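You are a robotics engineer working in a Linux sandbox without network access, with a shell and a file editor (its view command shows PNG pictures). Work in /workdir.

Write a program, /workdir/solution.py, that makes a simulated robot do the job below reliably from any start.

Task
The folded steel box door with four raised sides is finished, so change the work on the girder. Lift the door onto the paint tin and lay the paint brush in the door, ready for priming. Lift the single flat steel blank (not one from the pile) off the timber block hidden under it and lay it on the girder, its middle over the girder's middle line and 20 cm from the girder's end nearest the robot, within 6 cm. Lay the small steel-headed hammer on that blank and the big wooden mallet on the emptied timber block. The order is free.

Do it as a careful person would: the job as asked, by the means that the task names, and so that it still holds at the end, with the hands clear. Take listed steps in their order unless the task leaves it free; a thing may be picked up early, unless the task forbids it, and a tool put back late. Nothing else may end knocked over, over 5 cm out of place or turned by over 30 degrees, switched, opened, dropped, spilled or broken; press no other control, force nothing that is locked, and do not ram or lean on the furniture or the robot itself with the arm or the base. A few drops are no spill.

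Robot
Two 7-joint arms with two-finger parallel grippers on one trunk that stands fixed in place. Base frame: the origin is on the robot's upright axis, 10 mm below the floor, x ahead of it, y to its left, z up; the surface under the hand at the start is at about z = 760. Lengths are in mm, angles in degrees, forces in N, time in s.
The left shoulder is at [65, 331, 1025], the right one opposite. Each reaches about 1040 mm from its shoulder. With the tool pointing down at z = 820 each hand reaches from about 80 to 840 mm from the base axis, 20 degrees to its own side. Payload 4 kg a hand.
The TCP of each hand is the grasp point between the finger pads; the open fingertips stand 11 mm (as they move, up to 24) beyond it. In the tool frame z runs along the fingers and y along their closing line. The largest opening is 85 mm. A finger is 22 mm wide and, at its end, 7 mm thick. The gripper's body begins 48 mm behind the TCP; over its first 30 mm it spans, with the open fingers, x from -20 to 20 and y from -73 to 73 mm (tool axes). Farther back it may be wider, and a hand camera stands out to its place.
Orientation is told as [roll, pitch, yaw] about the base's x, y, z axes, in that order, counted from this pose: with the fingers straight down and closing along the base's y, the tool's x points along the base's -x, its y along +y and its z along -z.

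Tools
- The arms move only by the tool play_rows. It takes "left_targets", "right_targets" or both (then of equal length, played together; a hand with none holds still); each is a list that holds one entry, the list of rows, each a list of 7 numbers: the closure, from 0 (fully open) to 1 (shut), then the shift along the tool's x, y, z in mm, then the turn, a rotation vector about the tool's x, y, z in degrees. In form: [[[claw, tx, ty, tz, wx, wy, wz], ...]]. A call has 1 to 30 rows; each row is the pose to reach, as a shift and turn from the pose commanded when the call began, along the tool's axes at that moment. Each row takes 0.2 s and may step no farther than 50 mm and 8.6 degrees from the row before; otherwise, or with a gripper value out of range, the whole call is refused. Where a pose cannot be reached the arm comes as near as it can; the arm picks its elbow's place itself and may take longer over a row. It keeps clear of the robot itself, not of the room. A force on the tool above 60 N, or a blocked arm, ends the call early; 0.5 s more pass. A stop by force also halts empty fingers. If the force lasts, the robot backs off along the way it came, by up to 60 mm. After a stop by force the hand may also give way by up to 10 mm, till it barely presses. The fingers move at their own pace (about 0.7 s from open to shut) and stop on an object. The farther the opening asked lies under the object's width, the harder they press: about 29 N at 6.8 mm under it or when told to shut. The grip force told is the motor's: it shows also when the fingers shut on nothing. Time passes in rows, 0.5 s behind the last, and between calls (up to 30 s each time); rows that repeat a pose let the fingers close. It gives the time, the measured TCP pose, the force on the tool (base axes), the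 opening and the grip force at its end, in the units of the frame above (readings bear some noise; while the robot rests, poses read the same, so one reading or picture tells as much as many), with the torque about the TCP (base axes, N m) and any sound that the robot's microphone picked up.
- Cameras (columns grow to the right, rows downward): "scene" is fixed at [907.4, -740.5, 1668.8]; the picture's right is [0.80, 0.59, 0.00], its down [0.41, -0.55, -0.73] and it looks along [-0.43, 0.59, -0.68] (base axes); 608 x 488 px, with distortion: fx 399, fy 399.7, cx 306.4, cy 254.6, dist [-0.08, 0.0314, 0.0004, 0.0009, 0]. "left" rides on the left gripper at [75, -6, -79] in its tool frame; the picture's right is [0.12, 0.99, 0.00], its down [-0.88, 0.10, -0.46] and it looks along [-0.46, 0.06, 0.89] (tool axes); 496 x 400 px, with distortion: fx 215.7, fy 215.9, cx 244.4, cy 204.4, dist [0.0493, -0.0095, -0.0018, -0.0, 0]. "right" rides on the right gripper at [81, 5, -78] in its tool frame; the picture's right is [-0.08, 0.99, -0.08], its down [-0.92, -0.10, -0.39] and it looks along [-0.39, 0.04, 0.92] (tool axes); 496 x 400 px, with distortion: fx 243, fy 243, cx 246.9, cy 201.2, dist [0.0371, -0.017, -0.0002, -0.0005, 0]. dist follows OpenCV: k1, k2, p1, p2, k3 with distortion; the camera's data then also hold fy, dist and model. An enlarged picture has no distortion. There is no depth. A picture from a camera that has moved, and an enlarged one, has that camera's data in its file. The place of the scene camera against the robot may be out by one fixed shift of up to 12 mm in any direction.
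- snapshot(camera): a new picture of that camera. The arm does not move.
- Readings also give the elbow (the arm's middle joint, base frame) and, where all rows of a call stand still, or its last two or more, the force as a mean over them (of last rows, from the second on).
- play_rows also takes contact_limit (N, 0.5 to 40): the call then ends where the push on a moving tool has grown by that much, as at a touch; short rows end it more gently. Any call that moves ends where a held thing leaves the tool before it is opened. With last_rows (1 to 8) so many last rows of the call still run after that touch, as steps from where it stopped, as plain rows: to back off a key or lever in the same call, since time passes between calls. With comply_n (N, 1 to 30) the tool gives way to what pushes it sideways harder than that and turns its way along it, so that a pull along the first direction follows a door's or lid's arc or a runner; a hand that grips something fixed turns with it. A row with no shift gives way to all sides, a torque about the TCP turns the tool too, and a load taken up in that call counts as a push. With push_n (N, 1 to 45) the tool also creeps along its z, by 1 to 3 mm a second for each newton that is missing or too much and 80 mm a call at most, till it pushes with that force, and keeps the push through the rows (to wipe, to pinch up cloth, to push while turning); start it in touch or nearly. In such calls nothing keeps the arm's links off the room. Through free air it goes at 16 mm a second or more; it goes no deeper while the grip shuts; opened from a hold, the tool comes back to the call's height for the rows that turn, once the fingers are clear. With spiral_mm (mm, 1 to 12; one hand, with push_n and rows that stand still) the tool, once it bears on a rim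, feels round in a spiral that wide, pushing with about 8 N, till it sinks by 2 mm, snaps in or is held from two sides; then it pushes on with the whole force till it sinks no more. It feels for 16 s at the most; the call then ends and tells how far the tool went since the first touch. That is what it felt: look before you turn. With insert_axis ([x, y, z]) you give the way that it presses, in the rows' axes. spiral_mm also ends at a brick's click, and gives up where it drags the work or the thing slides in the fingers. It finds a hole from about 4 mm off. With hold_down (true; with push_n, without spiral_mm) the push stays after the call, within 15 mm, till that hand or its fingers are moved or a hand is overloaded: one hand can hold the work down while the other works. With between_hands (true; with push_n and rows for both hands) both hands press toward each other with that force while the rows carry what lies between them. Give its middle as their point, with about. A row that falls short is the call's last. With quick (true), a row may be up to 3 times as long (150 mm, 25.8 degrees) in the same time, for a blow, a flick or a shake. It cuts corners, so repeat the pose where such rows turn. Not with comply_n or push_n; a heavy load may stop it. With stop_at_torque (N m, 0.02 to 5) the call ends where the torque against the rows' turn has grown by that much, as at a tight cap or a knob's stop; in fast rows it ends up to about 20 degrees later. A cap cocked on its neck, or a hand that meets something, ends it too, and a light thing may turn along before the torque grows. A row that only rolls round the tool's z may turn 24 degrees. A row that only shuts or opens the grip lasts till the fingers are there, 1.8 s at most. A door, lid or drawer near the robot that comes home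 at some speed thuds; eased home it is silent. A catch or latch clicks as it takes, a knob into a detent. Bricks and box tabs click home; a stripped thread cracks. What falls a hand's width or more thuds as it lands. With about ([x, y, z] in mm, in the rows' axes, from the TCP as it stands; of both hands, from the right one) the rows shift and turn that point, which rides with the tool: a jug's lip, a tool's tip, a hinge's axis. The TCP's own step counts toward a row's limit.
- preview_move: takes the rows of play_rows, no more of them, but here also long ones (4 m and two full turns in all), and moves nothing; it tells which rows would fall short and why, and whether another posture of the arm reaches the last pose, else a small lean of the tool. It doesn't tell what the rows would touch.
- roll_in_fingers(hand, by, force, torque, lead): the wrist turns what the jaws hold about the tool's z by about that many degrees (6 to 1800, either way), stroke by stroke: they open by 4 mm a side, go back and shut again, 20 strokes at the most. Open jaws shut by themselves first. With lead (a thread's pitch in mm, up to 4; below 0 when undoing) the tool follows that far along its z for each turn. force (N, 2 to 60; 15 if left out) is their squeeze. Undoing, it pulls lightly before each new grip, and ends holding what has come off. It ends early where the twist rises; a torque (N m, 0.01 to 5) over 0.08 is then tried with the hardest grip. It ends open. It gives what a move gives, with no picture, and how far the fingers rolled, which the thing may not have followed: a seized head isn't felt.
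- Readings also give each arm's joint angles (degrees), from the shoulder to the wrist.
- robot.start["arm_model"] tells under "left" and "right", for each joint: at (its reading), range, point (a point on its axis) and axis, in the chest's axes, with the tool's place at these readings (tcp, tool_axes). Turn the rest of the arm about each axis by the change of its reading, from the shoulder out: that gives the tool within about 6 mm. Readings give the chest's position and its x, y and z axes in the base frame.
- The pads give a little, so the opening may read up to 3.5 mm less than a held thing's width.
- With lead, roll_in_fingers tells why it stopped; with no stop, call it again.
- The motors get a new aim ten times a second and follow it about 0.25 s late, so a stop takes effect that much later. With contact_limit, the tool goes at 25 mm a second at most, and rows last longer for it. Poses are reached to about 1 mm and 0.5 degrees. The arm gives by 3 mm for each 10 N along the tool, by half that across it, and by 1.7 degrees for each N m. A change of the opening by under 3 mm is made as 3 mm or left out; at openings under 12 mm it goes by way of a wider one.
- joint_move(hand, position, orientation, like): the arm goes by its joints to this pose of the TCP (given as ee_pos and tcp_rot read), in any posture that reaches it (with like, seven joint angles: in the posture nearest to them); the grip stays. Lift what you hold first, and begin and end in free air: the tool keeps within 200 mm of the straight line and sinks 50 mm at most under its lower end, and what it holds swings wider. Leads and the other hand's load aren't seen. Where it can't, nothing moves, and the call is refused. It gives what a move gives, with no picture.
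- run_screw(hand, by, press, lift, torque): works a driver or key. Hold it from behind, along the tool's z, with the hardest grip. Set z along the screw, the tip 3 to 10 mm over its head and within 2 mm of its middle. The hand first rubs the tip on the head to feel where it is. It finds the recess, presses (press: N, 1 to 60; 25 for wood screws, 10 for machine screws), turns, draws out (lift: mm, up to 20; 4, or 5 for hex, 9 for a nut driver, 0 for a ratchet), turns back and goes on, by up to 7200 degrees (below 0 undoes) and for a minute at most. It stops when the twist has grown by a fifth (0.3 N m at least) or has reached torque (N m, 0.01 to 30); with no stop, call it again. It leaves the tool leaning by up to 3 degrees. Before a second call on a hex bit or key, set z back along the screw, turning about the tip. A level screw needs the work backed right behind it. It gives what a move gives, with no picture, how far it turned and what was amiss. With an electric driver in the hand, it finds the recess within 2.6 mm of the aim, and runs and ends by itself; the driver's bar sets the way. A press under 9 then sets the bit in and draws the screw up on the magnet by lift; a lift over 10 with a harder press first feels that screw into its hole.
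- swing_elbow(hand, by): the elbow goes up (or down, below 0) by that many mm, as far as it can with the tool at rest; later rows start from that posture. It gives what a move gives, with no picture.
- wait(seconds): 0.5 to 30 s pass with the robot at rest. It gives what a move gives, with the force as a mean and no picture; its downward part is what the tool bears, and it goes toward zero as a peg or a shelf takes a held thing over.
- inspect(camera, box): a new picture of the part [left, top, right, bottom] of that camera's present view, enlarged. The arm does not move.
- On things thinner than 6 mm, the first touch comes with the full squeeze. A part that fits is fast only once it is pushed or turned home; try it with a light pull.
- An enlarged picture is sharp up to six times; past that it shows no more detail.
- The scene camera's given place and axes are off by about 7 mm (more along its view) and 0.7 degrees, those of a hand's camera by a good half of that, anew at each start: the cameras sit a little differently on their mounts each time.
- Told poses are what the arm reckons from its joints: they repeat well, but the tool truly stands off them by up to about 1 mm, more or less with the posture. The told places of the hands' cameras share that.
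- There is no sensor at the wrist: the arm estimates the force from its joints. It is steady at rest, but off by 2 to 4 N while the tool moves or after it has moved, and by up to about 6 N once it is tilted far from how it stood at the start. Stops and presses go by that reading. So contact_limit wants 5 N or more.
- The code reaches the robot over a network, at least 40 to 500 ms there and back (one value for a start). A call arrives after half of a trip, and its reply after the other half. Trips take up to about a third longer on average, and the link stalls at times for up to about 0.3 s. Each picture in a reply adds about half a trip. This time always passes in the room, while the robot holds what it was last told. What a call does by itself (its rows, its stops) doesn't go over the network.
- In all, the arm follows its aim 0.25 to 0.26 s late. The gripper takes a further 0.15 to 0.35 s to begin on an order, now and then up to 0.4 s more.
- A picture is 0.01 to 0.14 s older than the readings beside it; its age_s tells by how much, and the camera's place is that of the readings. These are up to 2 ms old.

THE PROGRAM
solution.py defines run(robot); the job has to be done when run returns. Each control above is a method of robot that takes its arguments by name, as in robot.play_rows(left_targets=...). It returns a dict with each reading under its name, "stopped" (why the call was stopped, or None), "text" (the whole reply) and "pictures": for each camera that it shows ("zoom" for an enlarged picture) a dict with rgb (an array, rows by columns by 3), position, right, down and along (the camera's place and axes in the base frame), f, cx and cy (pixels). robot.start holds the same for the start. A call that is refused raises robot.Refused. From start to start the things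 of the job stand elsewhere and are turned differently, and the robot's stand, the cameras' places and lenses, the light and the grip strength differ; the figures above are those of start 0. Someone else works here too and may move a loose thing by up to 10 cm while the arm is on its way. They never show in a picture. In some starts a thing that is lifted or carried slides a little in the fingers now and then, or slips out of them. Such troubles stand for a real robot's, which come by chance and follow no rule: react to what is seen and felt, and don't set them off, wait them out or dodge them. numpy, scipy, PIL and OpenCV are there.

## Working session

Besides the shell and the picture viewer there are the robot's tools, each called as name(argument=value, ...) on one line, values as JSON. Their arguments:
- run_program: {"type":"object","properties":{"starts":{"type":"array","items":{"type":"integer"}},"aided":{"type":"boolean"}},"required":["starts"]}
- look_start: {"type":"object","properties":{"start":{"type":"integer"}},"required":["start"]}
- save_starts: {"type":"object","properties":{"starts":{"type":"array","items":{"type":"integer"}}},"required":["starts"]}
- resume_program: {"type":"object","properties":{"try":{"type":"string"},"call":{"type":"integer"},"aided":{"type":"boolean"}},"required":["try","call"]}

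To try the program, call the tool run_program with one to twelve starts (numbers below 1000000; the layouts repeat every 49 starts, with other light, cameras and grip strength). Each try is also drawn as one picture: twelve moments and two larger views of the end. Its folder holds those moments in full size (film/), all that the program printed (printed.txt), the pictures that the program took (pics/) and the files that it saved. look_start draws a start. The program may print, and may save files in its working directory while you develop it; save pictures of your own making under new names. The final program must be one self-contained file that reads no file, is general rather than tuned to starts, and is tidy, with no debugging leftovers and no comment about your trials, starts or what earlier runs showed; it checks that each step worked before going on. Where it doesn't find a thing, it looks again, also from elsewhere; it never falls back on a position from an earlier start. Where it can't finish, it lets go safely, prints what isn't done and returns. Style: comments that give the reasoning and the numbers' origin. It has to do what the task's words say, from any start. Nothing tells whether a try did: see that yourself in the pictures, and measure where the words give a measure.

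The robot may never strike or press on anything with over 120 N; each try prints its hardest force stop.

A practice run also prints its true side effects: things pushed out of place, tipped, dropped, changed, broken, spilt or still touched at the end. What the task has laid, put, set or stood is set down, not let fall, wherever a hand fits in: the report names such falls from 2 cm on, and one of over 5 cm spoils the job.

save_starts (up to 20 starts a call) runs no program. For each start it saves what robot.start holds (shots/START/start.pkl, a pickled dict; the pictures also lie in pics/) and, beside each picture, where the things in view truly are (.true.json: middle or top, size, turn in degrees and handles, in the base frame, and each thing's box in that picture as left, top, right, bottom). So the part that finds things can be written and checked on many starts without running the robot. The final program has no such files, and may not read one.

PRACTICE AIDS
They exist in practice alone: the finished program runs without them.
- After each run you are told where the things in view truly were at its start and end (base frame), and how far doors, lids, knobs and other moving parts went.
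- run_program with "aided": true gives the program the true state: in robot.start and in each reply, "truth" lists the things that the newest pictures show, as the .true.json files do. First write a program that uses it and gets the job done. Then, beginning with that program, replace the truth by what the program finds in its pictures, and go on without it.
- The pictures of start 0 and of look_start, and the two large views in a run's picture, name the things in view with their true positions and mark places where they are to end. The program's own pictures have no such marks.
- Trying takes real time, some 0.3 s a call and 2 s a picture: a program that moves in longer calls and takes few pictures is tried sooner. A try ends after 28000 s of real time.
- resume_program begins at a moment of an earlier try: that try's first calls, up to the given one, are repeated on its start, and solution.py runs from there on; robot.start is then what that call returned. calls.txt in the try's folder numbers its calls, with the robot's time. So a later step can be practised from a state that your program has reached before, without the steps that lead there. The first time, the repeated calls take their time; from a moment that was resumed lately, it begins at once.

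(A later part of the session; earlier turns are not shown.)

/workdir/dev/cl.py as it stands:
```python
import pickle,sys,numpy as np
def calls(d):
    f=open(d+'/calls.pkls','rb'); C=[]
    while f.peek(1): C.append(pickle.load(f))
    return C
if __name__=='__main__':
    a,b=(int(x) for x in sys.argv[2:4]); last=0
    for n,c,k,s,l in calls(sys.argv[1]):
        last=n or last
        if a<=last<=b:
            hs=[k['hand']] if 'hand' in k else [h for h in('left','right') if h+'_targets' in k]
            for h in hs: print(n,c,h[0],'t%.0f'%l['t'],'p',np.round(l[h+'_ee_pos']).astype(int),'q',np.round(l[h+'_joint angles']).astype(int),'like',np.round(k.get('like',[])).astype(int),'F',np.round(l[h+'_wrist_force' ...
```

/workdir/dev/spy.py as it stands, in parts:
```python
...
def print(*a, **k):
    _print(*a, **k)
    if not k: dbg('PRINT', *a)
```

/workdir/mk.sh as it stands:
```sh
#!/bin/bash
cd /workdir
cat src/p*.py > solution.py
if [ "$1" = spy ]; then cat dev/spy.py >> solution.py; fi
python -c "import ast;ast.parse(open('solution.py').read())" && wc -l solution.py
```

```bash
cd /workdir && export OMP_NUM_THREADS=1; cat runs/035_start21/dbg.txt | cut -c1-150; python dev/cl.py runs/035_start21 8 24;  python dev/cl.py runs/034_start8 8 20; grep -c "slipped\|left the tool" runs/03[0-3]*/dbg.txt runs/02[5-7]*/dbg.txt | grep -v ":0"
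```

```text
  find brush #2 fit 0.04 share 0.66 in_sight 0.01 [4. 1. 0.]
 seen brush #2 margin 0.28 [641. -82. 981.] -70 err [2. 2. 0.] tilt 1
CARRY brush to door room 29 left goal [787. -13. 936.] cpu 4
  confirm brush #3 fit 0.83 share 0.91 in_sight 0.86 [0. 1. 1.]
  confirm brush #4 fit 0.81 share 0.77 in_sight 0.90 [2. 1. 1.]
   truth moved paint brush [643.0, -83.0, 986.0] [789.0, -13.0, 1077.0] -57.0 1
  support door #5 fit 0.25 share 0.00 in_sight 0.00 [0. 0. 0.]
PRINT !! 23 heard thud
   c23 t=181 l p=[797, -29, 1079] F=[0, 0, 5] w=36.9 g=0 stopped in row 4 (left hand): the held thing left the tool; the comman
PRINT While moving the brush: it slipped out of the fingers.
   truth moved paint brush [789.0, -13.0, 1077.0] [832.0, 20.0, 941.0] -50.0 179
  find brush #7 fit 0.28 share 1.00 in_sight 0.30 [ 4. 13.  7.]
 seen brush #7 margin 0.27 [829.  19. 935.] -49 err [1. 3. 1.] tilt 179
  under door #7 fit 0.82 share 0.75 in_sight 0.89 [0. 1. 0.]
PRINT True
8 joint_move r t148 p [ 511 -385 1185] q [-11  18  -1  60  -4  99 -56] like [ -9  18   1  60  -5  99 -55] F [3 0 0] w 85.2 
9 joint_move r t153 p [ 356 -510 1162] q [-32   4   1  81  -1  95  24] like [-32   4   0  81  -1  95  24] F [1 1 0] w 85.2 
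10 joint_move r t154 p [ 330 -520 1158] q [-34   2   2  84   0  94  36] like [-35   2   0  84   0  94  35] F [0 0 1] w 85.2 
11 joint_move l t159 p [ 580  286 1139] q [ -4  17   2  73 -20  76 -43] like [ -4  17   3  73 -20  76 -43] F [0 1 2] w 84.9 
12 joint_move l t164 p [ 635  -64 1138] q [  21   32    0   63  -39   59 -118] like [  21   32    0   63  -39   59 -118] F [0 1 3] w 84.9 
13 play_rows l t165 p [ 634  -63 1072] q [  19   33   -2   73  -42   50 -110] like [] F [-1  0  5] w 84.9 
14 play_rows l t166 p [ 634  -64 1072] q [  19   33   -2   72  -42   50 -110] like [] F [-1  0  5] w 84.9 
16 play_rows l t169 p [ 634  -64 1044] q [  19   35   -3   76  -44   46 -106] like [] F [-2  0  4] w 84.9 
18 play_rows l t172 p [ 648 -100 1005] q [  21   40   -4   74  -45   41 -106] like [] F [1 0 4] w 84.9 
19 play_rows l t174 p [ 648 -100 1006] q [  22   40   -4   74  -45   41 -106] like [] F [1 0 4] w 51.3 
20 play_rows l t177 p [ 648 -100 1097] q [  24   36    1   63  -40   53 -117] like [] F [-1  0  1] w 51.3 
21 play_rows l t180 p [ 798  -28 1098] q [  17   51    7   34  -39   63 -130] like [] F [0 1 3] w 50.7 
23 play_rows l t181 p [ 797  -29 1079] q [  18   51    6   37  -39   61 -128] like [] F [0 0 5] w 36.9 stopped in row 4 (left hand): the held thing left 
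24 play_rows l t183 p [ 797  -29 1080] q [  18   51    7   37  -39   61 -128] like [] F [0 0 4] w 84.9 
8 play_rows l t157 p [ 656   32 1076] q [ 32  31   0  67  13  56 -26] like [] F [0 1 1] w 85.3 
9 play_rows l t158 p [ 656   32 1076] q [ 32  30   0  67  12  56 -26] like [] F [0 1 1] w 85.3 
11 play_rows l t162 p [ 657   32 1026] q [ 32  32   1  74  14  48 -28] like [] F [-1  1  1] w 85.3 
13 play_rows l t166 p [683  28 977] q [ 32  38   2  73  14  43 -28] like [] F [-1  1  0] w 85.3 
14 play_rows l t168 p [683  28 978] q [ 32  38   2  73  14  43 -28] like [] F [-1  2  1] w 51.1 
15 play_rows l t172 p [ 686   28 1094] q [ 30  35   0  57  12  62 -23] like [] F [0 1 0] w 51.1 
16 play_rows l t175 p [ 766   63 1099] q [ 26  34   2  67  16  37 -25] like [] F [-1  0  0] w 51.1 
18 play_rows l t177 p [ 766   63 1068] q [ 27  35   4  71  17  32 -27] like [] F [-2  3  1] w 36.7 stopped in row 5 (left hand): the held thing left 
19 play_rows l t179 p [ 766   63 1067] q [ 27  35   4  71  17  32 -27] like [] F [-2  2  1] w 85.3 
20 play_rows l t180 p [ 766   63 1141] q [ 26  33   1  60  15  44 -22] like [] F [-2  1  0] w 85.3 
runs/030_start176/dbg.txt:2
runs/031_start139/dbg.txt:2
runs/031_start145/dbg.txt:2
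runs/031_start146/dbg.txt:2
runs/031_start151/dbg.txt:2
runs/032_start12/dbg.txt:8
runs/032_start14/dbg.txt:3
runs/032_start21/dbg.txt:4
runs/032_start27/dbg.txt:1
runs/032_start6/dbg.txt:1
runs/032_start8/dbg.txt:1
runs/033_start21/dbg.txt:1
runs/033_start40/dbg.txt:2
runs/033_start8/dbg.txt:1
runs/027_start137/dbg.txt:2
runs/027_start162/dbg.txt:2
```

```bash
cd /workdir && export OMP_NUM_THREADS=1; cat > dev/slips.py <<'E'
import sys,glob,os; sys.path.insert(0,'dev')
from cl import calls
import numpy as np
from scipy.spatial.transform import Rotation as R
rows=[]
for d in sorted(glob.glob('runs/0*')):
    if not os.path.exists(d+'/calls.pkls'): continue
    try: C=calls(d)
    except Exception: continue
    for h in('left','right'):
        cur=None
        for n,c,k,s,l in C:
            w,g=l[h+'_grip_width'],l[h+'_finger_force']
            if cur is None and 44<w<58 and g>5:
                z=R.from_euler('xyz',l[h+'_tcp_rot'],degrees=True).as_matrix()[2,2]
                cur=[round(np.degrees(np.arccos(z))),d[5:],h[0],w,round(g),l['t'],[]]
            elif cur and s and 'left the tool' in s:
                rows.append(cur[:5]+[cur[6],'SLIP after %.1f s'%(l['t']-cur[5])]); cur=None
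            elif cur and g<5:
                rows.append(cur[:5]+[cur[6],'ok %.0f s'%(l['t']-cur[5])]); cur=None
            elif cur: cur[6].append(w)
for r in sorted(rows): print(*r)
E
python dev/slips.py
```

```text
0 018_start104 l 51.2 34 [51.2, 51.2, 51.2, 51.2] ok 20 s
11 016_start68 l 50.8 40 [50.8, 50.8, 50.8, 50.8] ok 21 s
11 018_start100 r 50.7 40 [50.7, 50.7, 50.7, 50.7] ok 21 s
11 018_start101 l 50.8 42 [50.8, 50.8, 50.8, 50.8] ok 20 s
11 025_start114 l 51.2 40 [51.2, 51.2, 50.8, 50.8, 50.8, 50.8] ok 28 s
11 026_start128 l 50.8 41 [50.8, 50.8, 50.8, 50.8, 50.8] ok 23 s
11 026_start130 l 51.3 30 [51.3, 51.3, 50.7, 50.7, 50.7] ok 23 s
11 026_start133 l 51.1 44 [50.7, 50.7, 50.7, 50.7, 50.7] ok 23 s
11 027_start139 l 50.8 36 [50.8, 50.8, 50.8, 50.8, 50.8] ok 23 s
11 027_start142 l 51.2 22 [50.9, 50.9, 50.9, 50.9, 50.9] ok 22 s
11 027_start143 l 51.1 23 [51.1, 51.1, 51.1, 51.1, 51.1] ok 26 s
11 030_start138 l 51.3 32 [51.3, 51.3, 51.3, 51.3, 51.3] ok 24 s
11 030_start171 l 51.3 21 [51.3, 51.3, 51.3, 51.3, 51.3] ok 23 s
11 030_start176 l 50.8 43 [] SLIP after 2.0 s
11 032_start6 l 50.8 34 [50.8, 50.8, 50.8] ok 14 s
11 033_start40 l 50.8 30 [50.8, 50.8, 50.8] ok 12 s
12 018_start103 r 50.8 34 [50.8, 50.8, 50.8, 50.8] ok 20 s
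12 027_start138 l 51.3 32 [51.3, 51.3, 50.7, 50.7, 50.7] ok 23 s
12 027_start147 l 51.3 22 [51.3, 51.3, 51.3, 51.3, 51.3] ok 26 s
22 016_start42 l 51.1 34 [51.1, 51.1, 51.1, 51.1] ok 20 s
22 016_start69 r 51.3 33 [51.3, 51.3, 51.3, 51.3] ok 22 s
22 018_start105 r 50.8 27 [50.8, 50.8, 50.8, 50.8] ok 22 s
22 018_start109 l 51.1 31 [51.1, 51.1, 51.1, 51.1] ok 23 s
22 025_start149 l 50.7 27 [50.7, 50.7, 50.7, 50.7, 50.7] ok 24 s
22 026_start126 r 51.1 41 [51.1, 51.1, 51.1, 51.1, 51.1] ok 23 s
22 026_start132 l 51.1 20 [51.1, 51.1, 51.1, 51.1, 51.1] ok 24 s
22 026_start136 l 50.7 26 [50.7, 50.7, 50.7, 50.7, 50.7] ok 23 s
22 027_start144 l 50.8 27 [50.8, 50.8, 50.8, 50.8, 50.8] ok 24 s
22 030_start167 r 51.3 40 [51.3, 51.3, 51.3, 51.3, 51.3] ok 23 s
22 032_start14 r 50.7 44 [50.7, 50.7, 50.7] ok 15 s
23 016_start43 l 51.2 34 [50.8, 50.8, 50.8, 50.8] ok 22 s
23 016_start86 r 51.2 24 [51.2, 51.2, 51.2, 51.2] ok 22 s
23 018_start105 r 50.8 27 [] SLIP after 2.0 s
23 018_start92 l 50.8 25 [50.8, 50.8, 50.8, 50.8] ok 20 s
23 025_start112 r 51.2 26 [51.2, 51.2, 51.2, 51.2, 51.2, 51.2] ok 28 s
23 025_start115 l 51.3 39 [51.3, 51.3, 51.3, 51.3, 51.3] ok 25 s
23 025_start121 l 51.3 42 [51.3, 51.3, 50.7, 50.7, 50.7] ok 24 s
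23 026_start125 l 51.1 21 [51.1, 50.7, 50.7, 50.7, 50.7] ok 24 s
23 027_start162 l 50.9 21 [50.9, 50.9] SLIP after 12.7 s
23 030_start176 l 51.2 43 [51.2, 51.2, 50.8, 50.8, 50.8, 50.8] ok 27 s
23 031_start139 l 51.1 36 [51.1, 51.1, 51.1, 51.1, 51.1] ok 24 s
23 032_start27 l 51.3 44 [51.3, 51.3, 51.3] ok 13 s
23 033_start40 r 50.8 30 [50.8, 50.8, 50.8] ok 12 s
29 034_start8 l 51.1 35 [51.1, 51.1] SLIP after 8.6 s
34 025_start111 r 50.7 34 [50.7, 50.7, 50.7, 50.7, 50.7] ok 24 s
34 025_start116 r 50.8 24 [50.8, 50.8, 50.8, 50.8, 50.8] ok 23 s
34 025_start119 r 50.8 38 [50.8, 50.8, 50.8, 50.8, 50.8] ok 24 s
34 025_start123 r 50.7 36 [50.7, 50.7, 50.7, 50.7, 50.7] ok 23 s
34 026_start129 l 50.7 39 [50.7, 50.7, 50.7, 50.7, 50.7] ok 24 s
34 026_start131 l 50.7 42 [50.7, 50.7, 50.7, 50.7, 50.7] ok 26 s
34 026_start134 r 50.8 40 [50.8, 50.8, 50.8, 50.8, 50.8] ok 23 s
34 027_start137 l 51.3 36 [51.3, 51.3] SLIP after 10.1 s
34 027_start146 r 50.7 31 [50.7, 50.7, 50.7, 50.7, 50.7] ok 23 s
34 027_start151 r 51.2 37 [51.2, 51.2, 51.2, 51.2, 51.2] ok 24 s
34 027_start156 l 51.3 44 [51.3, 51.3, 51.3, 51.3, 51.3] ok 24 s
34 030_start173 r 50.8 24 [50.8, 50.8, 50.8, 50.8, 50.8] ok 26 s
34 030_start184 l 50.8 19 [50.8, 50.8, 50.8, 50.8, 50.8] ok 24 s
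34 030_start190 l 50.7 35 [50.7, 50.7, 50.7, 50.7, 50.7] ok 24 s
34 031_start151 r 51.2 36 [51.2, 51.2, 51.2, 51.2, 50.8] ok 24 s
34 032_start21 r 51.3 32 [51.3, 51.3, 51.3] ok 12 s
34 033_start40 r 51.1 30 [51.1, 51.1, 51.1, 51.1, 51.1] ok 25 s
45 018_start103 r 50.8 33 [50.8, 50.8, 50.8, 50.8] ok 18 s
45 018_start106 r 51.2 24 [51.2, 51.2, 51.2, 51.2] ok 20 s
45 018_start110 r 51.2 39 [51.2, 51.2, 51.2, 51.2] ok 23 s
45 018_start99 l 50.8 25 [50.8, 50.8, 50.8, 50.8] ok 22 s
45 025_start120 r 51.2 27 [51.2, 51.2, 51.2, 51.2, 51.2] ok 24 s
45 027_start145 l 51.3 32 [51.3, 51.3, 51.3, 51.3, 50.8] ok 24 s
45 030_start189 r 51.2 27 [51.2, 51.2, 51.2, 51.2, 51.2] ok 25 s
45 031_start145 l 51.3 32 [51.3, 51.3, 51.3, 51.3, 51.3] ok 24 s
45 031_start146 l 50.7 30 [50.7, 50.7, 50.7, 50.7, 50.7] ok 24 s
45 032_start12 r 50.9 22 [50.9, 50.9, 50.9] ok 11 s
45 032_start12 r 50.9 23 [50.9, 50.9] SLIP after 10.2 s
45 032_start12 r 51.1 23 [] SLIP after 1.9 s
45 032_start12 r 51.1 23 [] SLIP after 3.0 s
45 032_start12 r 51.1 23 [51.1, 51.1, 51.1] ok 12 s
45 032_start21 l 50.7 32 [] SLIP after 2.0 s
45 032_start21 l 50.7 32 [50.7, 50.7, 50.7] ok 13 s
45 032_start8 r 51.1 34 [51.1, 51.1, 51.1] ok 12 s
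45 033_start21 l 51.3 32 [50.7, 50.7, 50.7] ok 13 s
45 033_start8 r 51.1 35 [51.1, 51.1, 51.1] ok 13 s
45 035_start21 l 51.3 32 [51.3, 50.7] SLIP after 7.2 s
```

```bash
cd /workdir && export OMP_NUM_THREADS=1; ./mk.sh; python -m pyflakes solution.py 2>&1 | head; grep -n -i "truth\|dbg\|open(\|pickle\|start [0-9]\|trial\|earlier run\|debug" solution.py; cat src/p3b_pictures.py; ls runs/033_start40; cp solution.py sol_v8.py
```

```text
1750 solution.py
python3.13: No module named pyflakes


# ---------------------------------------------------------------- pictures
FAINT = 0.035              # change a pixel that the table's grain and the cameras' noise seldom pass


def blurred(image, sigma):
    return cv2.GaussianBlur(image, (0, 0), sigma)


def nudge(six):
    """A small change of pose: a shift in mm and a rotation vector in degrees."""
    T = shift(*six[:3])
    T[:3, :3] = Rotation.from_rotvec(six[3:], degrees=True).as_matrix()
    return T


def edge_field(image):
    """Three vectors for each pixel: its edge at twice the angle, so that light-to-dark and dark-to-light count alike
    (bright steel mirrors both); the way in which the colour grows cooler; and the way in which it grows lighter.

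    All are set against the contrast round about, so that any clean edge gives about 1."""
    smooth = blurred(image, 0.7)
    gx, gy = (cv2.Scharr(smooth, -1, *order, scale=1 / 32) for order in ((1, 0), (0, 1)))
    about = 2 * blurred(gx * gx + gy * gy, 3) + FAINT ** 2
    doubled = np.dstack([(gx * gx - gy * gy).sum(-1), 2 * (gx * gy).sum(-1)]) / about.sum(-1, keepdims=True)
    lighter, warmer = (np.dstack([gx[..., i], gy[..., i]]) / np.sqrt(about[..., i, None]) for i in (0, 1))
    return np.dstack([doubled, -warmer, lighter])


def corners_of(solid, above):
    """Points whose convex hull is the part of the solid above this height."""
    turn = np.radians(np.arange(15, 360, 30))
    ring = np.c_[np.cos(turn), np.sin(turn)]
    ring = np.sign(ring) * solid.half + ring * (solid.radius + 3)
    low = max(solid.low, above - solid.frame[2, 3])
    return carried(solid.frame, [(x, y, z) for x, y in ring for z in (low, solid.high)])


class View:
    """A hand camera's picture without its distortion, as brightness and warmth of colour.

    These are logarithms, so that their steps at an edge depend neither on the light nor on a colour cast."""

    def __init__(self, picture, hand, tool, opening):
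        self.hand = hand
        self.told = shift(*picture["position"])
        self.told[:3, :3] = Rotation.from_matrix(np.transpose([picture[k] for k in ("right", "down", "along")])).as_matrix()
        self.camera = self.told
        self.K = np.array([[picture["f"], 0, picture["cx"]], [0, picture.get("fy", picture["f"]), picture["cy"]], [0, 0, 1]])
        rgb = np.asarray(picture["rgb"], np.float32)
        maps = cv2.initUndistortRectifyMap(self.K, np.array(picture.get("dist", np.zeros(5))), None, self.K,
                                           rgb.shape[1::-1], cv2.CV_32FC1)
        # 20 grey levels are added so that the grain of dark parts is not blown up.
        r, g, b = np.moveaxis(cv2.remap(np.log(rgb + 20), *maps, cv2.INTER_CUBIC, borderMode=cv2.BORDER_REPLICATE), -1, 0)
        self.image = np.dstack([(r + g + b) / 3, 2.5 * (r - g) + 0.5 * (g - b)])
        self.edges = edge_field(self.image)
        self.free = cv2.remap(np.ones(rgb.shape[:2], np.uint8), *maps, cv2.INTER_NEAREST)
        self.free = cv2.erode(self.free, np.ones((5, 5), np.uint8), borderValue=0)
        half, tip = opening / 2, finger_tip(opening) + 4
        finger = [(x, half + y, tip + z) for x in (-14, 14) for y, z in ((-4, 0), (11, 0), (-4, -48), (24, -48))]
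        link = [(x, y, z) for x in (-22, 22) for y, z in ((half, tip - 40), (half + 34, tip - 50), (-5, -55), (78, -80))]
        for part, side in itertools.product((finger, link), (1, -1)):
            self.cover(self.free, carried(tool, np.array(part) * [1, side, 1]))

    def pixels(self, points):
        """Where points (..., 3) appear. Those behind the camera end up far outside the picture."""
        local = (points - self.camera[:3, 3]) @ self.camera[:3, :3]
        return local[..., :2] / np.maximum(local[..., 2:], 0.5) * np.diag(self.K)[:2] + self.K[:2, 2]

    def cover(self, mask, points):
        """Strike the convex hull of these points off the mask."""
        if ((points - self.camera[:3, 3]) @ self.camera[:3, 2]).max() > 0:
            cv2.fillConvexPoly(mask, cv2.convexHull(np.clip(self.pixels(points), -3e4, 3e4).round().astype(np.int32)), 0)

    def unhidden(self, solids, height):
        """The mask of where neither the fingers nor these solids hide what lies at this height."""
        mask = self.free.copy()
        for solid in solids:
            if solid.frame[2, 3] + solid.high > height + 10:
                self.cover(mask, corners_of(solid, height))
        return mask

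    def from_above(self, chart, mask):
        """Picture and mask laid out on a chart."""
        to_camera = seen_from(self.camera, shift(*chart.corner))[:3, [0, 1, 3]] * [chart.step, chart.step, 1]
        image, mask = (cv2.warpPerspective(source, self.K @ to_camera, chart.size, flags=how | cv2.WARP_INVERSE_MAP)
                       for source, how in ((self.image, cv2.INTER_LINEAR), (mask, cv2.INTER_NEAREST)))
        rows, columns = np.indices(mask.shape, sparse=True)
        return image, mask * (to_camera[2, 0] * columns + to_camera[2, 1] * rows + to_camera[2, 2] > 0)


# A level grid of cells `step` mm wide; its columns run along x and its rows along y.
Chart = namedtuple("Chart", "corner step size")
WORK_AREA = ((120, -850), (1100, 900))     # what the arms can reach, and half a sheet more


def chart_of(area, height, step):
    low, high = np.array(area, float)
    return Chart(np.r_[low, height], step, tuple(int(n) for n in (high - low) / step))


def table_matches(views, table, reach):
    """Patches of the table's grain that two views share, up to `reach` cells from where they are expected.

    Gives the two views' numbers (n, 2) and the rays to the patch in their cameras' frames (n, 2, 3)."""
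    chart, half = chart_of(WORK_AREA, table, 2.0), 13
    grains, usable = [], []
    for view in views:
        image, mask = view.from_above(chart, view.free)
        grain = blurred(image[..., 0], 1) - blurred(image[..., 0], 4)
        grains.append(np.tanh(grain / 0.03))        # so that one strong edge does not outvote the grain
        usable.append(cv2.erode(mask, np.ones((2 * (half + reach) + 1,) * 2, np.uint8), borderValue=0)[::20, ::20])
    pairs, rays = [], []
    for a, b in itertools.combinations(range(len(views)), 2):
        for row, column in 20 * np.argwhere(usable[a] & usable[b]):
            patch, around = (grains[i][row - r:row + r + 1, column - r:column + r + 1] for i, r in ((a, half), (b, half + reach)))
            likeness = cv2.matchTemplate(around, patch, cv2.TM_CCOEFF_NORMED)
            v, u = np.unravel_index(likeness.argmax(), likeness.shape)
            if likeness[v, u] < 0.65 or min(u, v) == 0 or max(u, v) == 2 * reach or (likeness > likeness[v, u] - 0.15).sum() > 20:
                continue
            # The top of a parabola through the peak and its neighbours, along each axis.
            peak = [at + (p[2] - p[0]) / (4 * p[1] - 2 * p[0] - 2 * p[2] + 1e-9) - reach
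                    for at, p in ((u, likeness[v, u - 1:u + 2]), (v, likeness[v - 1:v + 2, u]))]
            places = chart.corner + chart.step * np.array([(column, row, 0), (column + peak[0], row + peak[1], 0)])
            pairs.append((a, b))
            rays.append([(place - views[i].camera[:3, 3]) @ views[i].camera[:3, :3] for i, place in zip((a, b), places)])
    return np.array(pairs), np.array(rays)


def calibrate(views):
    """The table's height, and how each hand's camera sits off its told pose, such that all views agree on the table.

    The task gives 4 mm and 0.4 degrees for the mounts, and up to 1 mm for each told pose."""
    spread = np.array([[3] * 3 + [0.3] * 3] * 2 + [[0.4] * 3 + [0.03] * 3] * len(views))

    def unpacked(x):
        errors = [nudge(six) for six in x[1:].reshape(-1, 6) * spread]
        mounts = dict(zip(HANDS, errors))
        cameras = [view.told @ mounts[view.hand] @ error for view, error in zip(views, errors[2:])]
        return NOMINAL_TABLE + 15 * x[0], mounts, np.array(cameras)

    def gaps(x):
        table, _, cameras = unpacked(x)
        origins, sights = cameras[pairs, :3, 3], np.einsum("npij,npj->npi", cameras[pairs, :3, :3], rays)
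        places = origins[..., :2] + sights[..., :2] * (table - origins[..., 2:]) / sights[..., 2:]
        return places[:, 0] - places[:, 1]

    x = np.zeros(1 + spread.size)
    for reach, tolerances in ((14, (12, 6, 3, 2, 1)), (4, (1, 0.7, 0.7))):
        pairs, rays = table_matches(views, unpacked(x)[0], reach)
        if len(pairs) < 60:
            raise Setback("too little of the table was seen to find its height")
        slopes = np.transpose([(gaps(x + 0.01 * unit) - gaps(x)).ravel() / 0.01 for unit in np.eye(len(x))])
        for tolerance in np.repeat(tolerances, 2):
            # Patches on the things, not on the table, stay apart and so lose their weight.
            gap = gaps(x)
            weight = np.repeat(tolerance ** 2 / (tolerance ** 2 + (gap ** 2).sum(-1)) ** 2, 2)
            x -= np.linalg.solve(slopes.T * weight @ slopes + np.eye(len(x)), slopes.T * weight @ gap.ravel() + x)
        table, mounts, cameras = unpacked(x)
        for view, camera in zip(views, cameras):
            view.camera = camera
    return table, mounts
calls.pkls
calls.txt
dbg.txt
film
film.png
log.pkls
pics
printed.txt
solution.py
```

run_program(starts=[1000,1004,1008,1012,1016,1020,1024,1028,1032,1036,1040,1044])

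```text
start 1000: the program ran to its end; ended at 606 s after 212 calls; force stops 0; side effects: none; picture: runs/036_start1000/film.png
truly, at the start (base frame, mm): folded box door middle [721.0, -19.0, 924.0], turned -88.0 degrees; paint tin middle [676.0, -431.0, 826.0], turned -5.0 degrees; paint brush middle [336.0, -122.0, 755.0], turned -76.0 degrees; sheet metal blank middle [606.0, 356.0, 924.0], turned -88.0 degrees; steel girder middle [1356.0, 10.0, 835.0], turned -88.0 degrees; ball-pein hammer middle [427.0, -403.0, 758.0], turned -97.0 degrees; wooden mallet middle [372.0, 220.0, 778.0], turned -84.0 degrees; timber block middle [606.0, 356.0, 835.0], turned -88.0 degrees; lock end hem of the folded box door middle [553.0, -26.0, 965.0], turned to 172.0 degrees (shut 0.0, open 90.0); lock end flange of the folded box door middle [553.0, -26.0, 947.0], turned to 90.0 degrees (shut 0.0, open 90.0); right side hem of the seventh blank middle [614.0, 166.0, 924.0], turned to 0.0 degrees (shut 0.0, open 90.0); right side flange of the seventh blank middle [613.0, 195.0, 924.0], turned to 0.0 degrees (shut 0.0, open 90.0); lock end flange of the seventh blank middle [415.0, 348.0, 924.0], turned to 0.0 degrees (shut 0.0, open 90.0); lock end hem of the seventh blank middle [385.0, 347.0, 924.0], turned to 0.0 degrees (shut 0.0, open 90.0); left side hem of the folded box door middle [716.0, 119.0, 965.0], turned to 172.0 degrees (shut 0.0, open 90.0); right side hem of the folded box door middle [727.0, -157.0, 965.0], turned to 172.0 degrees (shut 0.0, open 90.0)
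truly, at the end (base frame, mm): folded box door middle [678.0, -432.0, 905.0], turned -96.0 degrees; paint tin middle [676.0, -431.0, 826.0], turned -5.0 degrees; paint brush middle [677.0, -433.0, 914.0], turned -141.0 degrees; sheet metal blank middle [761.0, 8.0, 924.0], turned -107.0 degrees; steel girder middle [1356.0, 10.0, 835.0], turned -88.0 degrees; ball-pein hammer middle [771.0, 1.0, 936.0], turned -133.0 degrees; wooden mallet middle [519.0, 346.0, 944.0], turned -6.0 degrees; timber block middle [606.0, 356.0, 835.0], turned -88.0 degrees; lock end hem of the folded box door middle [510.0, -415.0, 946.0], turned to 172.0 degrees (shut 0.0, open 90.0); lock end flange of the folded box door middle [510.0, -415.0, 928.0], turned to 90.0 degrees (shut 0.0, open 90.0); right side hem of the folded box door middle [663.0, -569.0, 946.0], turned to 172.1 degrees (shut 0.0, open 90.0); right side flange of the folded box door middle [663.0, -570.0, 928.0], turned to 90.0 degrees (shut 0.0, open 90.0)
truly, parts that move: lock end hem of the folded box door turns from 0 (shut) to 90 (open) degrees: 172 at the start, 172 to 172 on the way, 172 at the end; lock end flange of the folded box door turns from 0 (shut) to 90 (open) degrees: 90 at the start, 90 to 90 on the way, 90 at the end; right side hem of the seventh blank turns from 0 (shut) to 90 (open) degrees: 0 at the start, 0 to 0 on the way, 0 at the end; right side flange of the seventh blank turns from 0 (shut) to 90 (open) degrees: 0 at the start, 0 to 0 on the way, 0 at the end; lock end flange of the seventh blank turns from 0 (shut) to 90 (open) degrees: 0 at the start, 0 to 0 on the way, -0 at the end; lock end hem of the seventh blank turns from 0 (shut) to 90 (open) degrees: 0 at the start, 0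 to 0 on the way, -0 at the end; left side hem of the folded box door turns from 0 (shut) to 90 (open) degrees: 172 at the start, 172 to 172.1 on the way, 172.1 at the end; right side hem of the folded box door turns from 0 (shut) to 90 (open) degrees: 172 at the start, 172 to 172.1 on the way, 172.1 at the end
All five things are seen in their places.

start 1004: the program ran to its end; ended at 580 s after 215 calls; force stops 0; side effects: none; picture: runs/036_start1004/film.png
truly, at the start (base frame, mm): folded box door middle [649.0, 157.0, 930.0], turned -88.0 degrees; paint tin middle [729.0, -433.0, 831.0], turned -139.0 degrees; paint brush middle [275.0, 116.0, 761.0], turned -118.0 degrees; sheet metal blank middle [536.0, 534.0, 930.0], turned -88.0 degrees; steel girder middle [1283.0, 182.0, 841.0], turned -88.0 degrees; ball-pein hammer middle [379.0, -438.0, 764.0], turned 101.0 degrees; wooden mallet middle [523.0, 332.0, 784.0], turned -167.0 degrees; timber block middle [536.0, 534.0, 841.0], turned -88.0 degrees; right side hem of the seventh blank middle [542.0, 344.0, 930.0], turned to 0.0 degrees (shut 0.0, open 90.0); right side flange of the seventh blank middle [541.0, 373.0, 930.0], turned to 0.0 degrees (shut 0.0, open 90.0); lock end hem of the folded box door middle [480.0, 152.0, 970.0], turned to 172.0 degrees (shut 0.0, open 90.0); lock end flange of the folded box door middle [480.0, 152.0, 953.0], turned to 90.0 degrees (shut 0.0, open 90.0); lock end flange of the seventh blank middle [345.0, 528.0, 930.0], turned to 0.0 degrees (shut 0.0, open 90.0); left side hem of the folded box door middle [644.0, 295.0, 970.0], turned to 172.0 degrees (shut 0.0, open 90.0); lock end hem of the seventh blank middle [315.0,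 527.0, 930.0], turned to 0.0 degrees (shut 0.0, open 90.0); left side flange of the folded box door middle [644.0, 296.0, 953.0], turned to 90.0 degrees (shut 0.0, open 90.0)
truly, at the end (base frame, mm): folded box door middle [732.0, -435.0, 911.0], turned -113.0 degrees; paint brush middle [731.0, -437.0, 920.0], turned -158.0 degrees; sheet metal blank middle [711.0, 149.0, 930.0], turned -81.0 degrees; steel girder middle [1283.0, 182.0, 841.0], turned -88.0 degrees; ball-pein hammer middle [723.0, 139.0, 942.0], turned 120.0 degrees; wooden mallet middle [445.0, 527.0, 949.0], turned -7.0 degrees; timber block middle [536.0, 534.0, 841.0], turned -88.0 degrees; lock end hem of the folded box door middle [577.0, -370.0, 951.0], turned to 172.0 degrees (shut 0.0, open 90.0); lock end flange of the folded box door middle [576.0, -370.0, 934.0], turned to 90.0 degrees (shut 0.0, open 90.0); right side hem of the folded box door middle [679.0, -562.0, 951.0], turned to 172.1 degrees (shut 0.0, open 90.0); right side flange of the folded box door middle [678.0, -563.0, 934.0], turned to 90.0 degrees (shut 0.0, open 90.0)
truly, parts that move: right side hem of the seventh blank turns from 0 (shut) to 90 (open) degrees: 0 at the start, 0 to 0 on the way, -0 at the end; right side flange of the seventh blank turns from 0 (shut) to 90 (open) degrees: 0 at the start, 0 to 0 on the way, 0 at the end; lock end hem of the folded box door turns from 0 (shut) to 90 (open) degrees: 172 at the start, 172 to 172 on the way, 172 at the end; lock end flange of the folded box door turns from 0 (shut) to 90 (open) degrees: 90 at the start, 90 to 90 on the way, 90 at the end; lock end flange of the seventh blank turns from 0 (shut) to 90 (open) degrees: 0 at the start, 0 to 0 on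 the way, 0 at the end; left side hem of the folded box door turns from 0 (shut) to 90 (open) degrees: 172 at the start, 172 to 172.1 on the way, 172.1 at the end; lock end hem of the seventh blank turns from 0 (shut) to 90 (open) degrees: 0 at the start, 0 to 0 on the way, 0 at the end; left side flange of the folded box door turns from 0 (shut) to 90 (open) degrees: 90 at the start, 90 to 90 on the way, 90 at the end
All five things are seen in their places.

start 1008: the program ran to its end; ended at 640 s after 231 calls; force stops 0; side effects: none; picture: runs/036_start1008/film.png
truly, at the start (base frame, mm): folded box door middle [715.0, -48.0, 924.0], turned -94.0 degrees; paint tin middle [713.0, -649.0, 826.0], turned 34.0 degrees; paint brush middle [373.0, -207.0, 755.0], turned -79.0 degrees; sheet metal blank middle [643.0, 338.0, 924.0], turned -94.0 degrees; steel girder middle [1348.0, -92.0, 835.0], turned -94.0 degrees; ball-pein hammer middle [398.0, -418.0, 758.0], turned 22.0 degrees; wooden mallet middle [401.0, 287.0, 779.0], turned -91.0 degrees; timber block middle [643.0, 338.0, 835.0], turned -94.0 degrees; lock end hem of the folded box door middle [547.0, -35.0, 965.0], turned to 172.0 degrees (shut 0.0, open 90.0); lock end flange of the folded box door middle [546.0, -35.0, 947.0], turned to 90.0 degrees (shut 0.0, open 90.0); right side hem of the folded box door middle [704.0, -185.0, 965.0], turned to 172.0 degrees (shut 0.0, open 90.0); right side flange of the folded box door middle [704.0, -186.0, 947.0], turned to 90.0 degrees (shut 0.0, open 90.0); right side hem of the seventh blank middle [629.0, 148.0, 924.0], turned to 0.0 degrees (shut 0.0, open 90.0); lock end hem of the seventh blank middle [423.0,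 355.0, 924.0], turned to 0.0 degrees (shut 0.0, open 90.0); lock end flange of the seventh blank middle [452.0, 353.0, 924.0], turned to 0.0 degrees (shut 0.0, open 90.0); right side flange of the seventh blank middle [631.0, 177.0, 924.0], turned to 0.0 degrees (shut 0.0, open 90.0)
truly, at the end (base frame, mm): folded box door middle [707.0, -648.0, 905.0], turned -126.0 degrees; paint brush middle [706.0, -648.0, 914.0], turned -155.0 degrees; sheet metal blank middle [747.0, -49.0, 924.0], turned -79.0 degrees; steel girder middle [1348.0, -92.0, 835.0], turned -94.0 degrees; ball-pein hammer middle [709.0, -44.0, 937.0], turned 176.0 degrees; wooden mallet middle [556.0, 338.0, 944.0], turned -12.0 degrees; timber block middle [643.0, 338.0, 835.0], turned -94.0 degrees; lock end hem of the folded box door middle [571.0, -550.0, 946.0], turned to 172.0 degrees (shut 0.0, open 90.0); lock end flange of the folded box door middle [570.0, -550.0, 928.0], turned to 90.0 degrees (shut 0.0, open 90.0); right side hem of the folded box door middle [627.0, -760.0, 946.0], turned to 172.1 degrees (shut 0.0, open 90.0); right side flange of the folded box door middle [627.0, -761.0, 928.0], turned to 90.0 degrees (shut 0.0, open 90.0)
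truly, parts that move: lock end hem of the folded box door turns from 0 (shut) to 90 (open) degrees: 172 at the start, 172 to 172 on the way, 172 at the end; lock end flange of the folded box door turns from 0 (shut) to 90 (open) degrees: 90 at the start, 90 to 90 on the way, 90 at the end; right side hem of the folded box door turns from 0 (shut) to 90 (open) degrees: 172 at the start, 172 to 172.1 on the way, 172.1 at the end; right side flange of the folded box door turns from 0 (shut) to 90 (open) degrees: 90 at the start, 90 to 90 on the way, 90 at the end; right side hem of the seventh blank turns from 0 (shut) to 90 (open) degrees: 0 at the start, 0 to 0 on the way, -0 at the end; lock end hem of the seventh blank turns from 0 (shut) to 90 (open) degrees: 0 at the start, 0 to 0 on the way, -0 at the end; lock end flange of the seventh blank turns from 0 (shut) to 90 (open) degrees: 0 at the start, 0 to 0 on the way, -0 at the end; right side flange of the seventh blank turns from 0 (shut) to 90 (open) degrees: 0 at the start, 0 to 0 on the way, 0 at the end
While moving the hammer: the hammer is no longer where it was seen.
All five things are seen in their places.

start 1012: the program ran to its end; ended at 653 s after 238 calls; force stops 0; side effects: none; picture: runs/036_start1012/film.png
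truly, at the start (base frame, mm): folded box door middle [661.0, 141.0, 937.0], turned -93.0 degrees; paint tin middle [603.0, -339.0, 838.0], turned -78.0 degrees; paint brush middle [328.0, -8.0, 767.0], turned -98.0 degrees; sheet metal blank middle [578.0, 525.0, 937.0], turned -93.0 degrees; steel girder middle [1295.0, 116.0, 848.0], turned -93.0 degrees; ball-pein hammer middle [339.0, -455.0, 771.0], turned 48.0 degrees; wooden mallet middle [340.0, 360.0, 791.0], turned 87.0 degrees; timber block middle [578.0, 525.0, 848.0], turned -93.0 degrees; lock end hem of the folded box door middle [493.0, 148.0, 977.0], turned to 172.0 degrees (shut 0.0, open 90.0); lock end flange of the folded box door middle [492.0, 148.0, 959.0], turned to 90.0 degrees (shut 0.0, open 90.0); right side hem of the seventh blank middle [569.0, 335.0, 937.0], turned to 0.0 degrees (shut 0.0, open 90.0); right side flange of the seventh blank middle [571.0, 364.0, 937.0], turned to 0.0 degrees (shut 0.0, open 90.0); left side hem of the folded box door middle [667.0, 278.0, 977.0], turned to 172.0 degrees (shut 0.0, open 90.0); right side hem of the folded box door middle [654.0, 3.0, 977.0], turned to 172.0 degrees (shut 0.0, open 90.0); left side flange of the folded box door middle [667.0, 279.0, 959.0], turned to 90.0 degrees (shut 0.0, open 90.0); right side flange of the folded box door middle [654.0, 2.0, 959.0], turned to 90.0 degrees (shut 0.0, open 90.0)
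truly, at the end (base frame, mm): folded box door middle [604.0, -339.0, 918.0], turned -141.0 degrees; paint brush middle [561.0, -273.0, 926.0], turned -176.0 degrees; sheet metal blank middle [701.0, 142.0, 937.0], turned -93.0 degrees; steel girder middle [1295.0, 116.0, 848.0], turned -93.0 degrees; ball-pein hammer middle [706.0, 131.0, 949.0], turned 27.0 degrees; wooden mallet middle [488.0, 524.0, 956.0], turned -10.0 degrees; timber block middle [578.0, 525.0, 848.0], turned -93.0 degrees; right side hem of the folded box door middle [498.0, -427.0, 958.0], turned to 172.0 degrees (shut 0.0, open 90.0); right side flange of the folded box door middle [497.0, -427.0, 940.0], turned to 90.0 degrees (shut 0.0, open 90.0); lock end hem of the folded box door middle [497.0, -210.0, 958.0], turned to 172.0 degrees (shut 0.0, open 90.0); lock end flange of the folded box door middle [497.0, -209.0, 940.0], turned to 90.0 degrees (shut 0.0, open 90.0); hinge end hem of the folded box door middle [711.0, -469.0, 958.0], turned to 172.0 degrees (shut 0.0, open 90.0); hinge end flange of the folded box door middle [711.0, -470.0, 940.0], turned to 90.0 degrees (shut 0.0, open 90.0)
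truly, parts that move: lock end hem of the folded box door turns from 0 (shut) to 90 (open) degrees: 172 at the start, 172 to 172 on the way, 172 at the end; lock end flange of the folded box door turns from 0 (shut) to 90 (open) degrees: 90 at the start, 90 to 90 on the way, 90 at the end; right side hem of the seventh blank turns from 0 (shut) to 90 (open) degrees: 0 at the start, 0 to 0 on the way, -0 at the end; right side flange of the seventh blank turns from 0 (shut) to 90 (open) degrees: 0 at the start, 0 to 0 on the way, -0 at the end; left side hem of the folded box door turns from 0 (shut) to 90 (open) degrees: 172 at the start, 172 to 172 on the way, 172 at the end; right side hem of the folded box door turns from 0 (shut) to 90 (open) degrees: 172 at the start, 172 to 172 on the way, 172 at the end; left side flange of the folded box door turns from 0 (shut) to 90 (open) degrees: 90 at the start, 90 to 90 on the way, 90 at the end; right side flange of the folded box door turns from 0 (shut) to 90 (open) degrees: 90 at the start, 90 to 90 on the way, 90 at the end
While moving the brush: it slipped out of the fingers.
All five things are seen in their places.

start 1016: the program ran to its end; ended at 722 s after 253 calls; force stops 0; side effects: none; picture: runs/036_start1016/film.png
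truly, at the start (base frame, mm): folded box door middle [764.0, 54.0, 927.0], turned -93.0 degrees; paint tin middle [687.0, -455.0, 829.0], turned -146.0 degrees; paint brush middle [455.0, 4.0, 758.0], turned -122.0 degrees; sheet metal blank middle [686.0, 438.0, 927.0], turned -93.0 degrees; steel girder middle [1398.0, 19.0, 838.0], turned -93.0 degrees; ball-pein hammer middle [394.0, -286.0, 761.0], turned -11.0 degrees; wooden mallet middle [463.0, 357.0, 782.0], turned -101.0 degrees; timber block middle [686.0, 438.0, 838.0], turned -93.0 degrees; lock end hem of the folded box door middle [596.0, 64.0, 968.0], turned to 172.0 degrees (shut 0.0, open 90.0); lock end hem of the seventh blank middle [466.0, 452.0, 927.0], turned to 0.0 degrees (shut 0.0, open 90.0); lock end flange of the folded box door middle [595.0, 64.0, 950.0], turned to 90.0 degrees (shut 0.0, open 90.0); lock end flange of the seventh blank middle [495.0, 450.0, 927.0], turned to 0.0 degrees (shut 0.0, open 90.0); right side hem of the folded box door middle [755.0, -84.0, 968.0], turned to 172.0 degrees (shut 0.0, open 90.0); right side flange of the folded box door middle [755.0, -85.0, 950.0], turned to 90.0 degrees (shut 0.0, open 90.0); right side hem of the seventh blank middle [675.0, 248.0, 927.0], turned to 0.0 degrees (shut 0.0, open 90.0); right side flange of the seventh blank middle [677.0, 277.0, 927.0], turned to 0.0 degrees (shut 0.0, open 90.0)
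truly, at the end (base frame, mm): folded box door middle [689.0, -456.0, 908.0], turned -134.0 degrees; paint brush middle [685.0, -453.0, 917.0], turned 176.0 degrees; sheet metal blank middle [804.0, 50.0, 927.0], turned -92.0 degrees; steel girder middle [1398.0, 19.0, 838.0], turned -93.0 degrees; ball-pein hammer middle [748.0, 63.0, 940.0], turned -18.0 degrees; wooden mallet middle [605.0, 439.0, 948.0], turned -11.0 degrees; timber block middle [686.0, 438.0, 838.0], turned -93.0 degrees; right side hem of the folded box door middle [594.0, -556.0, 949.0], turned to 172.1 degrees (shut 0.0, open 90.0); right side flange of the folded box door middle [594.0, -556.0, 931.0], turned to 90.0 degrees (shut 0.0, open 90.0); lock end hem of the folded box door middle [568.0, -340.0, 949.0], turned to 172.0 degrees (shut 0.0, open 90.0); lock end flange of the folded box door middle [567.0, -339.0, 931.0], turned to 90.0 degrees (shut 0.0, open 90.0)
truly, parts that move: lock end hem of the folded box door turns from 0 (shut) to 90 (open) degrees: 172 at the start, 172 to 172 on the way, 172 at the end; lock end hem of the seventh blank turns from 0 (shut) to 90 (open) degrees: 0 at the start, 0 to 0 on the way, -0 at the end; lock end flange of the folded box door turns from 0 (shut) to 90 (open) degrees: 90 at the start, 90 to 90 on the way, 90 at the end; lock end flange of the seventh blank turns from 0 (shut) to 90 (open) degrees: 0 at the start, 0 to 0 on the way, -0 at the end; right side hem of the folded box door turns from 0 (shut) to 90 (open) degrees: 172 at the start, 172 to 172.1 on the way, 172.1 at the end; right side flange of the folded box door turns from 0 (shut) to 90 (open) degrees: 90 at the start, 90 to 90 on the way, 90 at the end; right side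 hem of the seventh blank turns from 0 (shut) to 90 (open) degrees: 0 at the start, 0 to 0 on the way, -0 at the end; right side flange of the seventh blank turns from 0 (shut) to 90 (open) degrees: 0 at the start, 0 to 0 on the way, 0 at the end
While moving the brush: the brush is no longer where it was seen.
While moving the brush: it slipped out of the fingers.
While moving the brush: it slipped out of the fingers.
All five things are seen in their places.

start 1020: the program ran to its end; ended at 600 s after 218 calls; force stops 0; side effects: none; picture: runs/036_start1020/film.png
truly, at the start (base frame, mm): folded box door middle [686.0, 72.0, 922.0], turned -96.0 degrees; paint tin middle [676.0, -443.0, 823.0], turned -63.0 degrees; paint brush middle [359.0, 2.0, 752.0], turned 156.0 degrees; sheet metal blank middle [624.0, 459.0, 922.0], turned -96.0 degrees; steel girder middle [1319.0, 12.0, 833.0], turned -96.0 degrees; ball-pein hammer middle [411.0, -320.0, 756.0], turned 45.0 degrees; wooden mallet middle [494.0, 304.0, 776.0], turned 174.0 degrees; timber block middle [624.0, 459.0, 833.0], turned -96.0 degrees; lock end hem of the folded box door middle [519.0, 88.0, 962.0], turned to 172.0 degrees (shut 0.0, open 90.0); lock end flange of the folded box door middle [518.0, 88.0, 944.0], turned to 90.0 degrees (shut 0.0, open 90.0); right side hem of the folded box door middle [673.0, -65.0, 962.0], turned to 172.0 degrees (shut 0.0, open 90.0); right side flange of the folded box door middle [673.0, -66.0, 944.0], turned to 90.0 degrees (shut 0.0, open 90.0); right side hem of the seventh blank middle [606.0, 270.0, 922.0], turned to 0.0 degrees (shut 0.0, open 90.0); right side flange of the seventh blank middle [608.0, 299.0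, 922.0], turned to 0.0 degrees (shut 0.0, open 90.0); left side hem of the folded box door middle [700.0, 209.0, 962.0], turned to 172.0 degrees (shut 0.0, open 90.0); left side flange of the folded box door middle [700.0, 209.0, 944.0], turned to 90.0 degrees (shut 0.0, open 90.0)
truly, at the end (base frame, mm): folded box door middle [677.0, -443.0, 903.0], turned -128.0 degrees; paint brush middle [675.0, -442.0, 912.0], turned 127.0 degrees; sheet metal blank middle [717.0, 66.0, 922.0], turned -93.0 degrees; steel girder middle [1319.0, 12.0, 833.0], turned -96.0 degrees; ball-pein hammer middle [675.0, 57.0, 934.0], turned -157.0 degrees; wooden mallet middle [534.0, 480.0, 940.0], turned -21.0 degrees; timber block middle [624.0, 459.0, 833.0], turned -96.0 degrees; right side hem of the folded box door middle [592.0, -551.0, 943.0], turned to 172.0 degrees (shut 0.0, open 90.0); right side flange of the folded box door middle [592.0, -552.0, 925.0], turned to 90.0 degrees (shut 0.0, open 90.0); lock end hem of the folded box door middle [544.0, -339.0, 943.0], turned to 172.0 degrees (shut 0.0, open 90.0); lock end flange of the folded box door middle [543.0, -339.0, 925.0], turned to 90.0 degrees (shut 0.0, open 90.0)
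truly, parts that move: lock end hem of the folded box door turns from 0 (shut) to 90 (open) degrees: 172 at the start, 172 to 172 on the way, 172 at the end; lock end flange of the folded box door turns from 0 (shut) to 90 (open) degrees: 90 at the start, 90 to 90 on the way, 90 at the end; right side hem of the folded box door turns from 0 (shut) to 90 (open) degrees: 172 at the start, 172 to 172 on the way, 172 at the end; right side flange of the folded box door turns from 0 (shut) to 90 (open) degrees: 90 at the start, 90 to 90 on the way, 90 at the end; right side hem of the seventh blank turns from 0 (shut) to 90 (open) degrees: 0 at the start, 0 to 0 on the way, -0 at the end; right side flange of the seventh blank turns from 0 (shut) to 90 (open) degrees: 0 at the start, 0 to 0 on the way, -0 at the end; left side hem of the folded box door turns from 0 (shut) to 90 (open) degrees: 172 at the start, 172 to 172 on the way, 172 at the end; left side flange of the folded box door turns from 0 (shut) to 90 (open) degrees: 90 at the start, 90 to 90 on the way, 90 at the end
All five things are seen in their places.

start 1024: the program ran to its end; ended at 628 s after 213 calls; force stops 0; side effects: none; picture: runs/036_start1024/film.png
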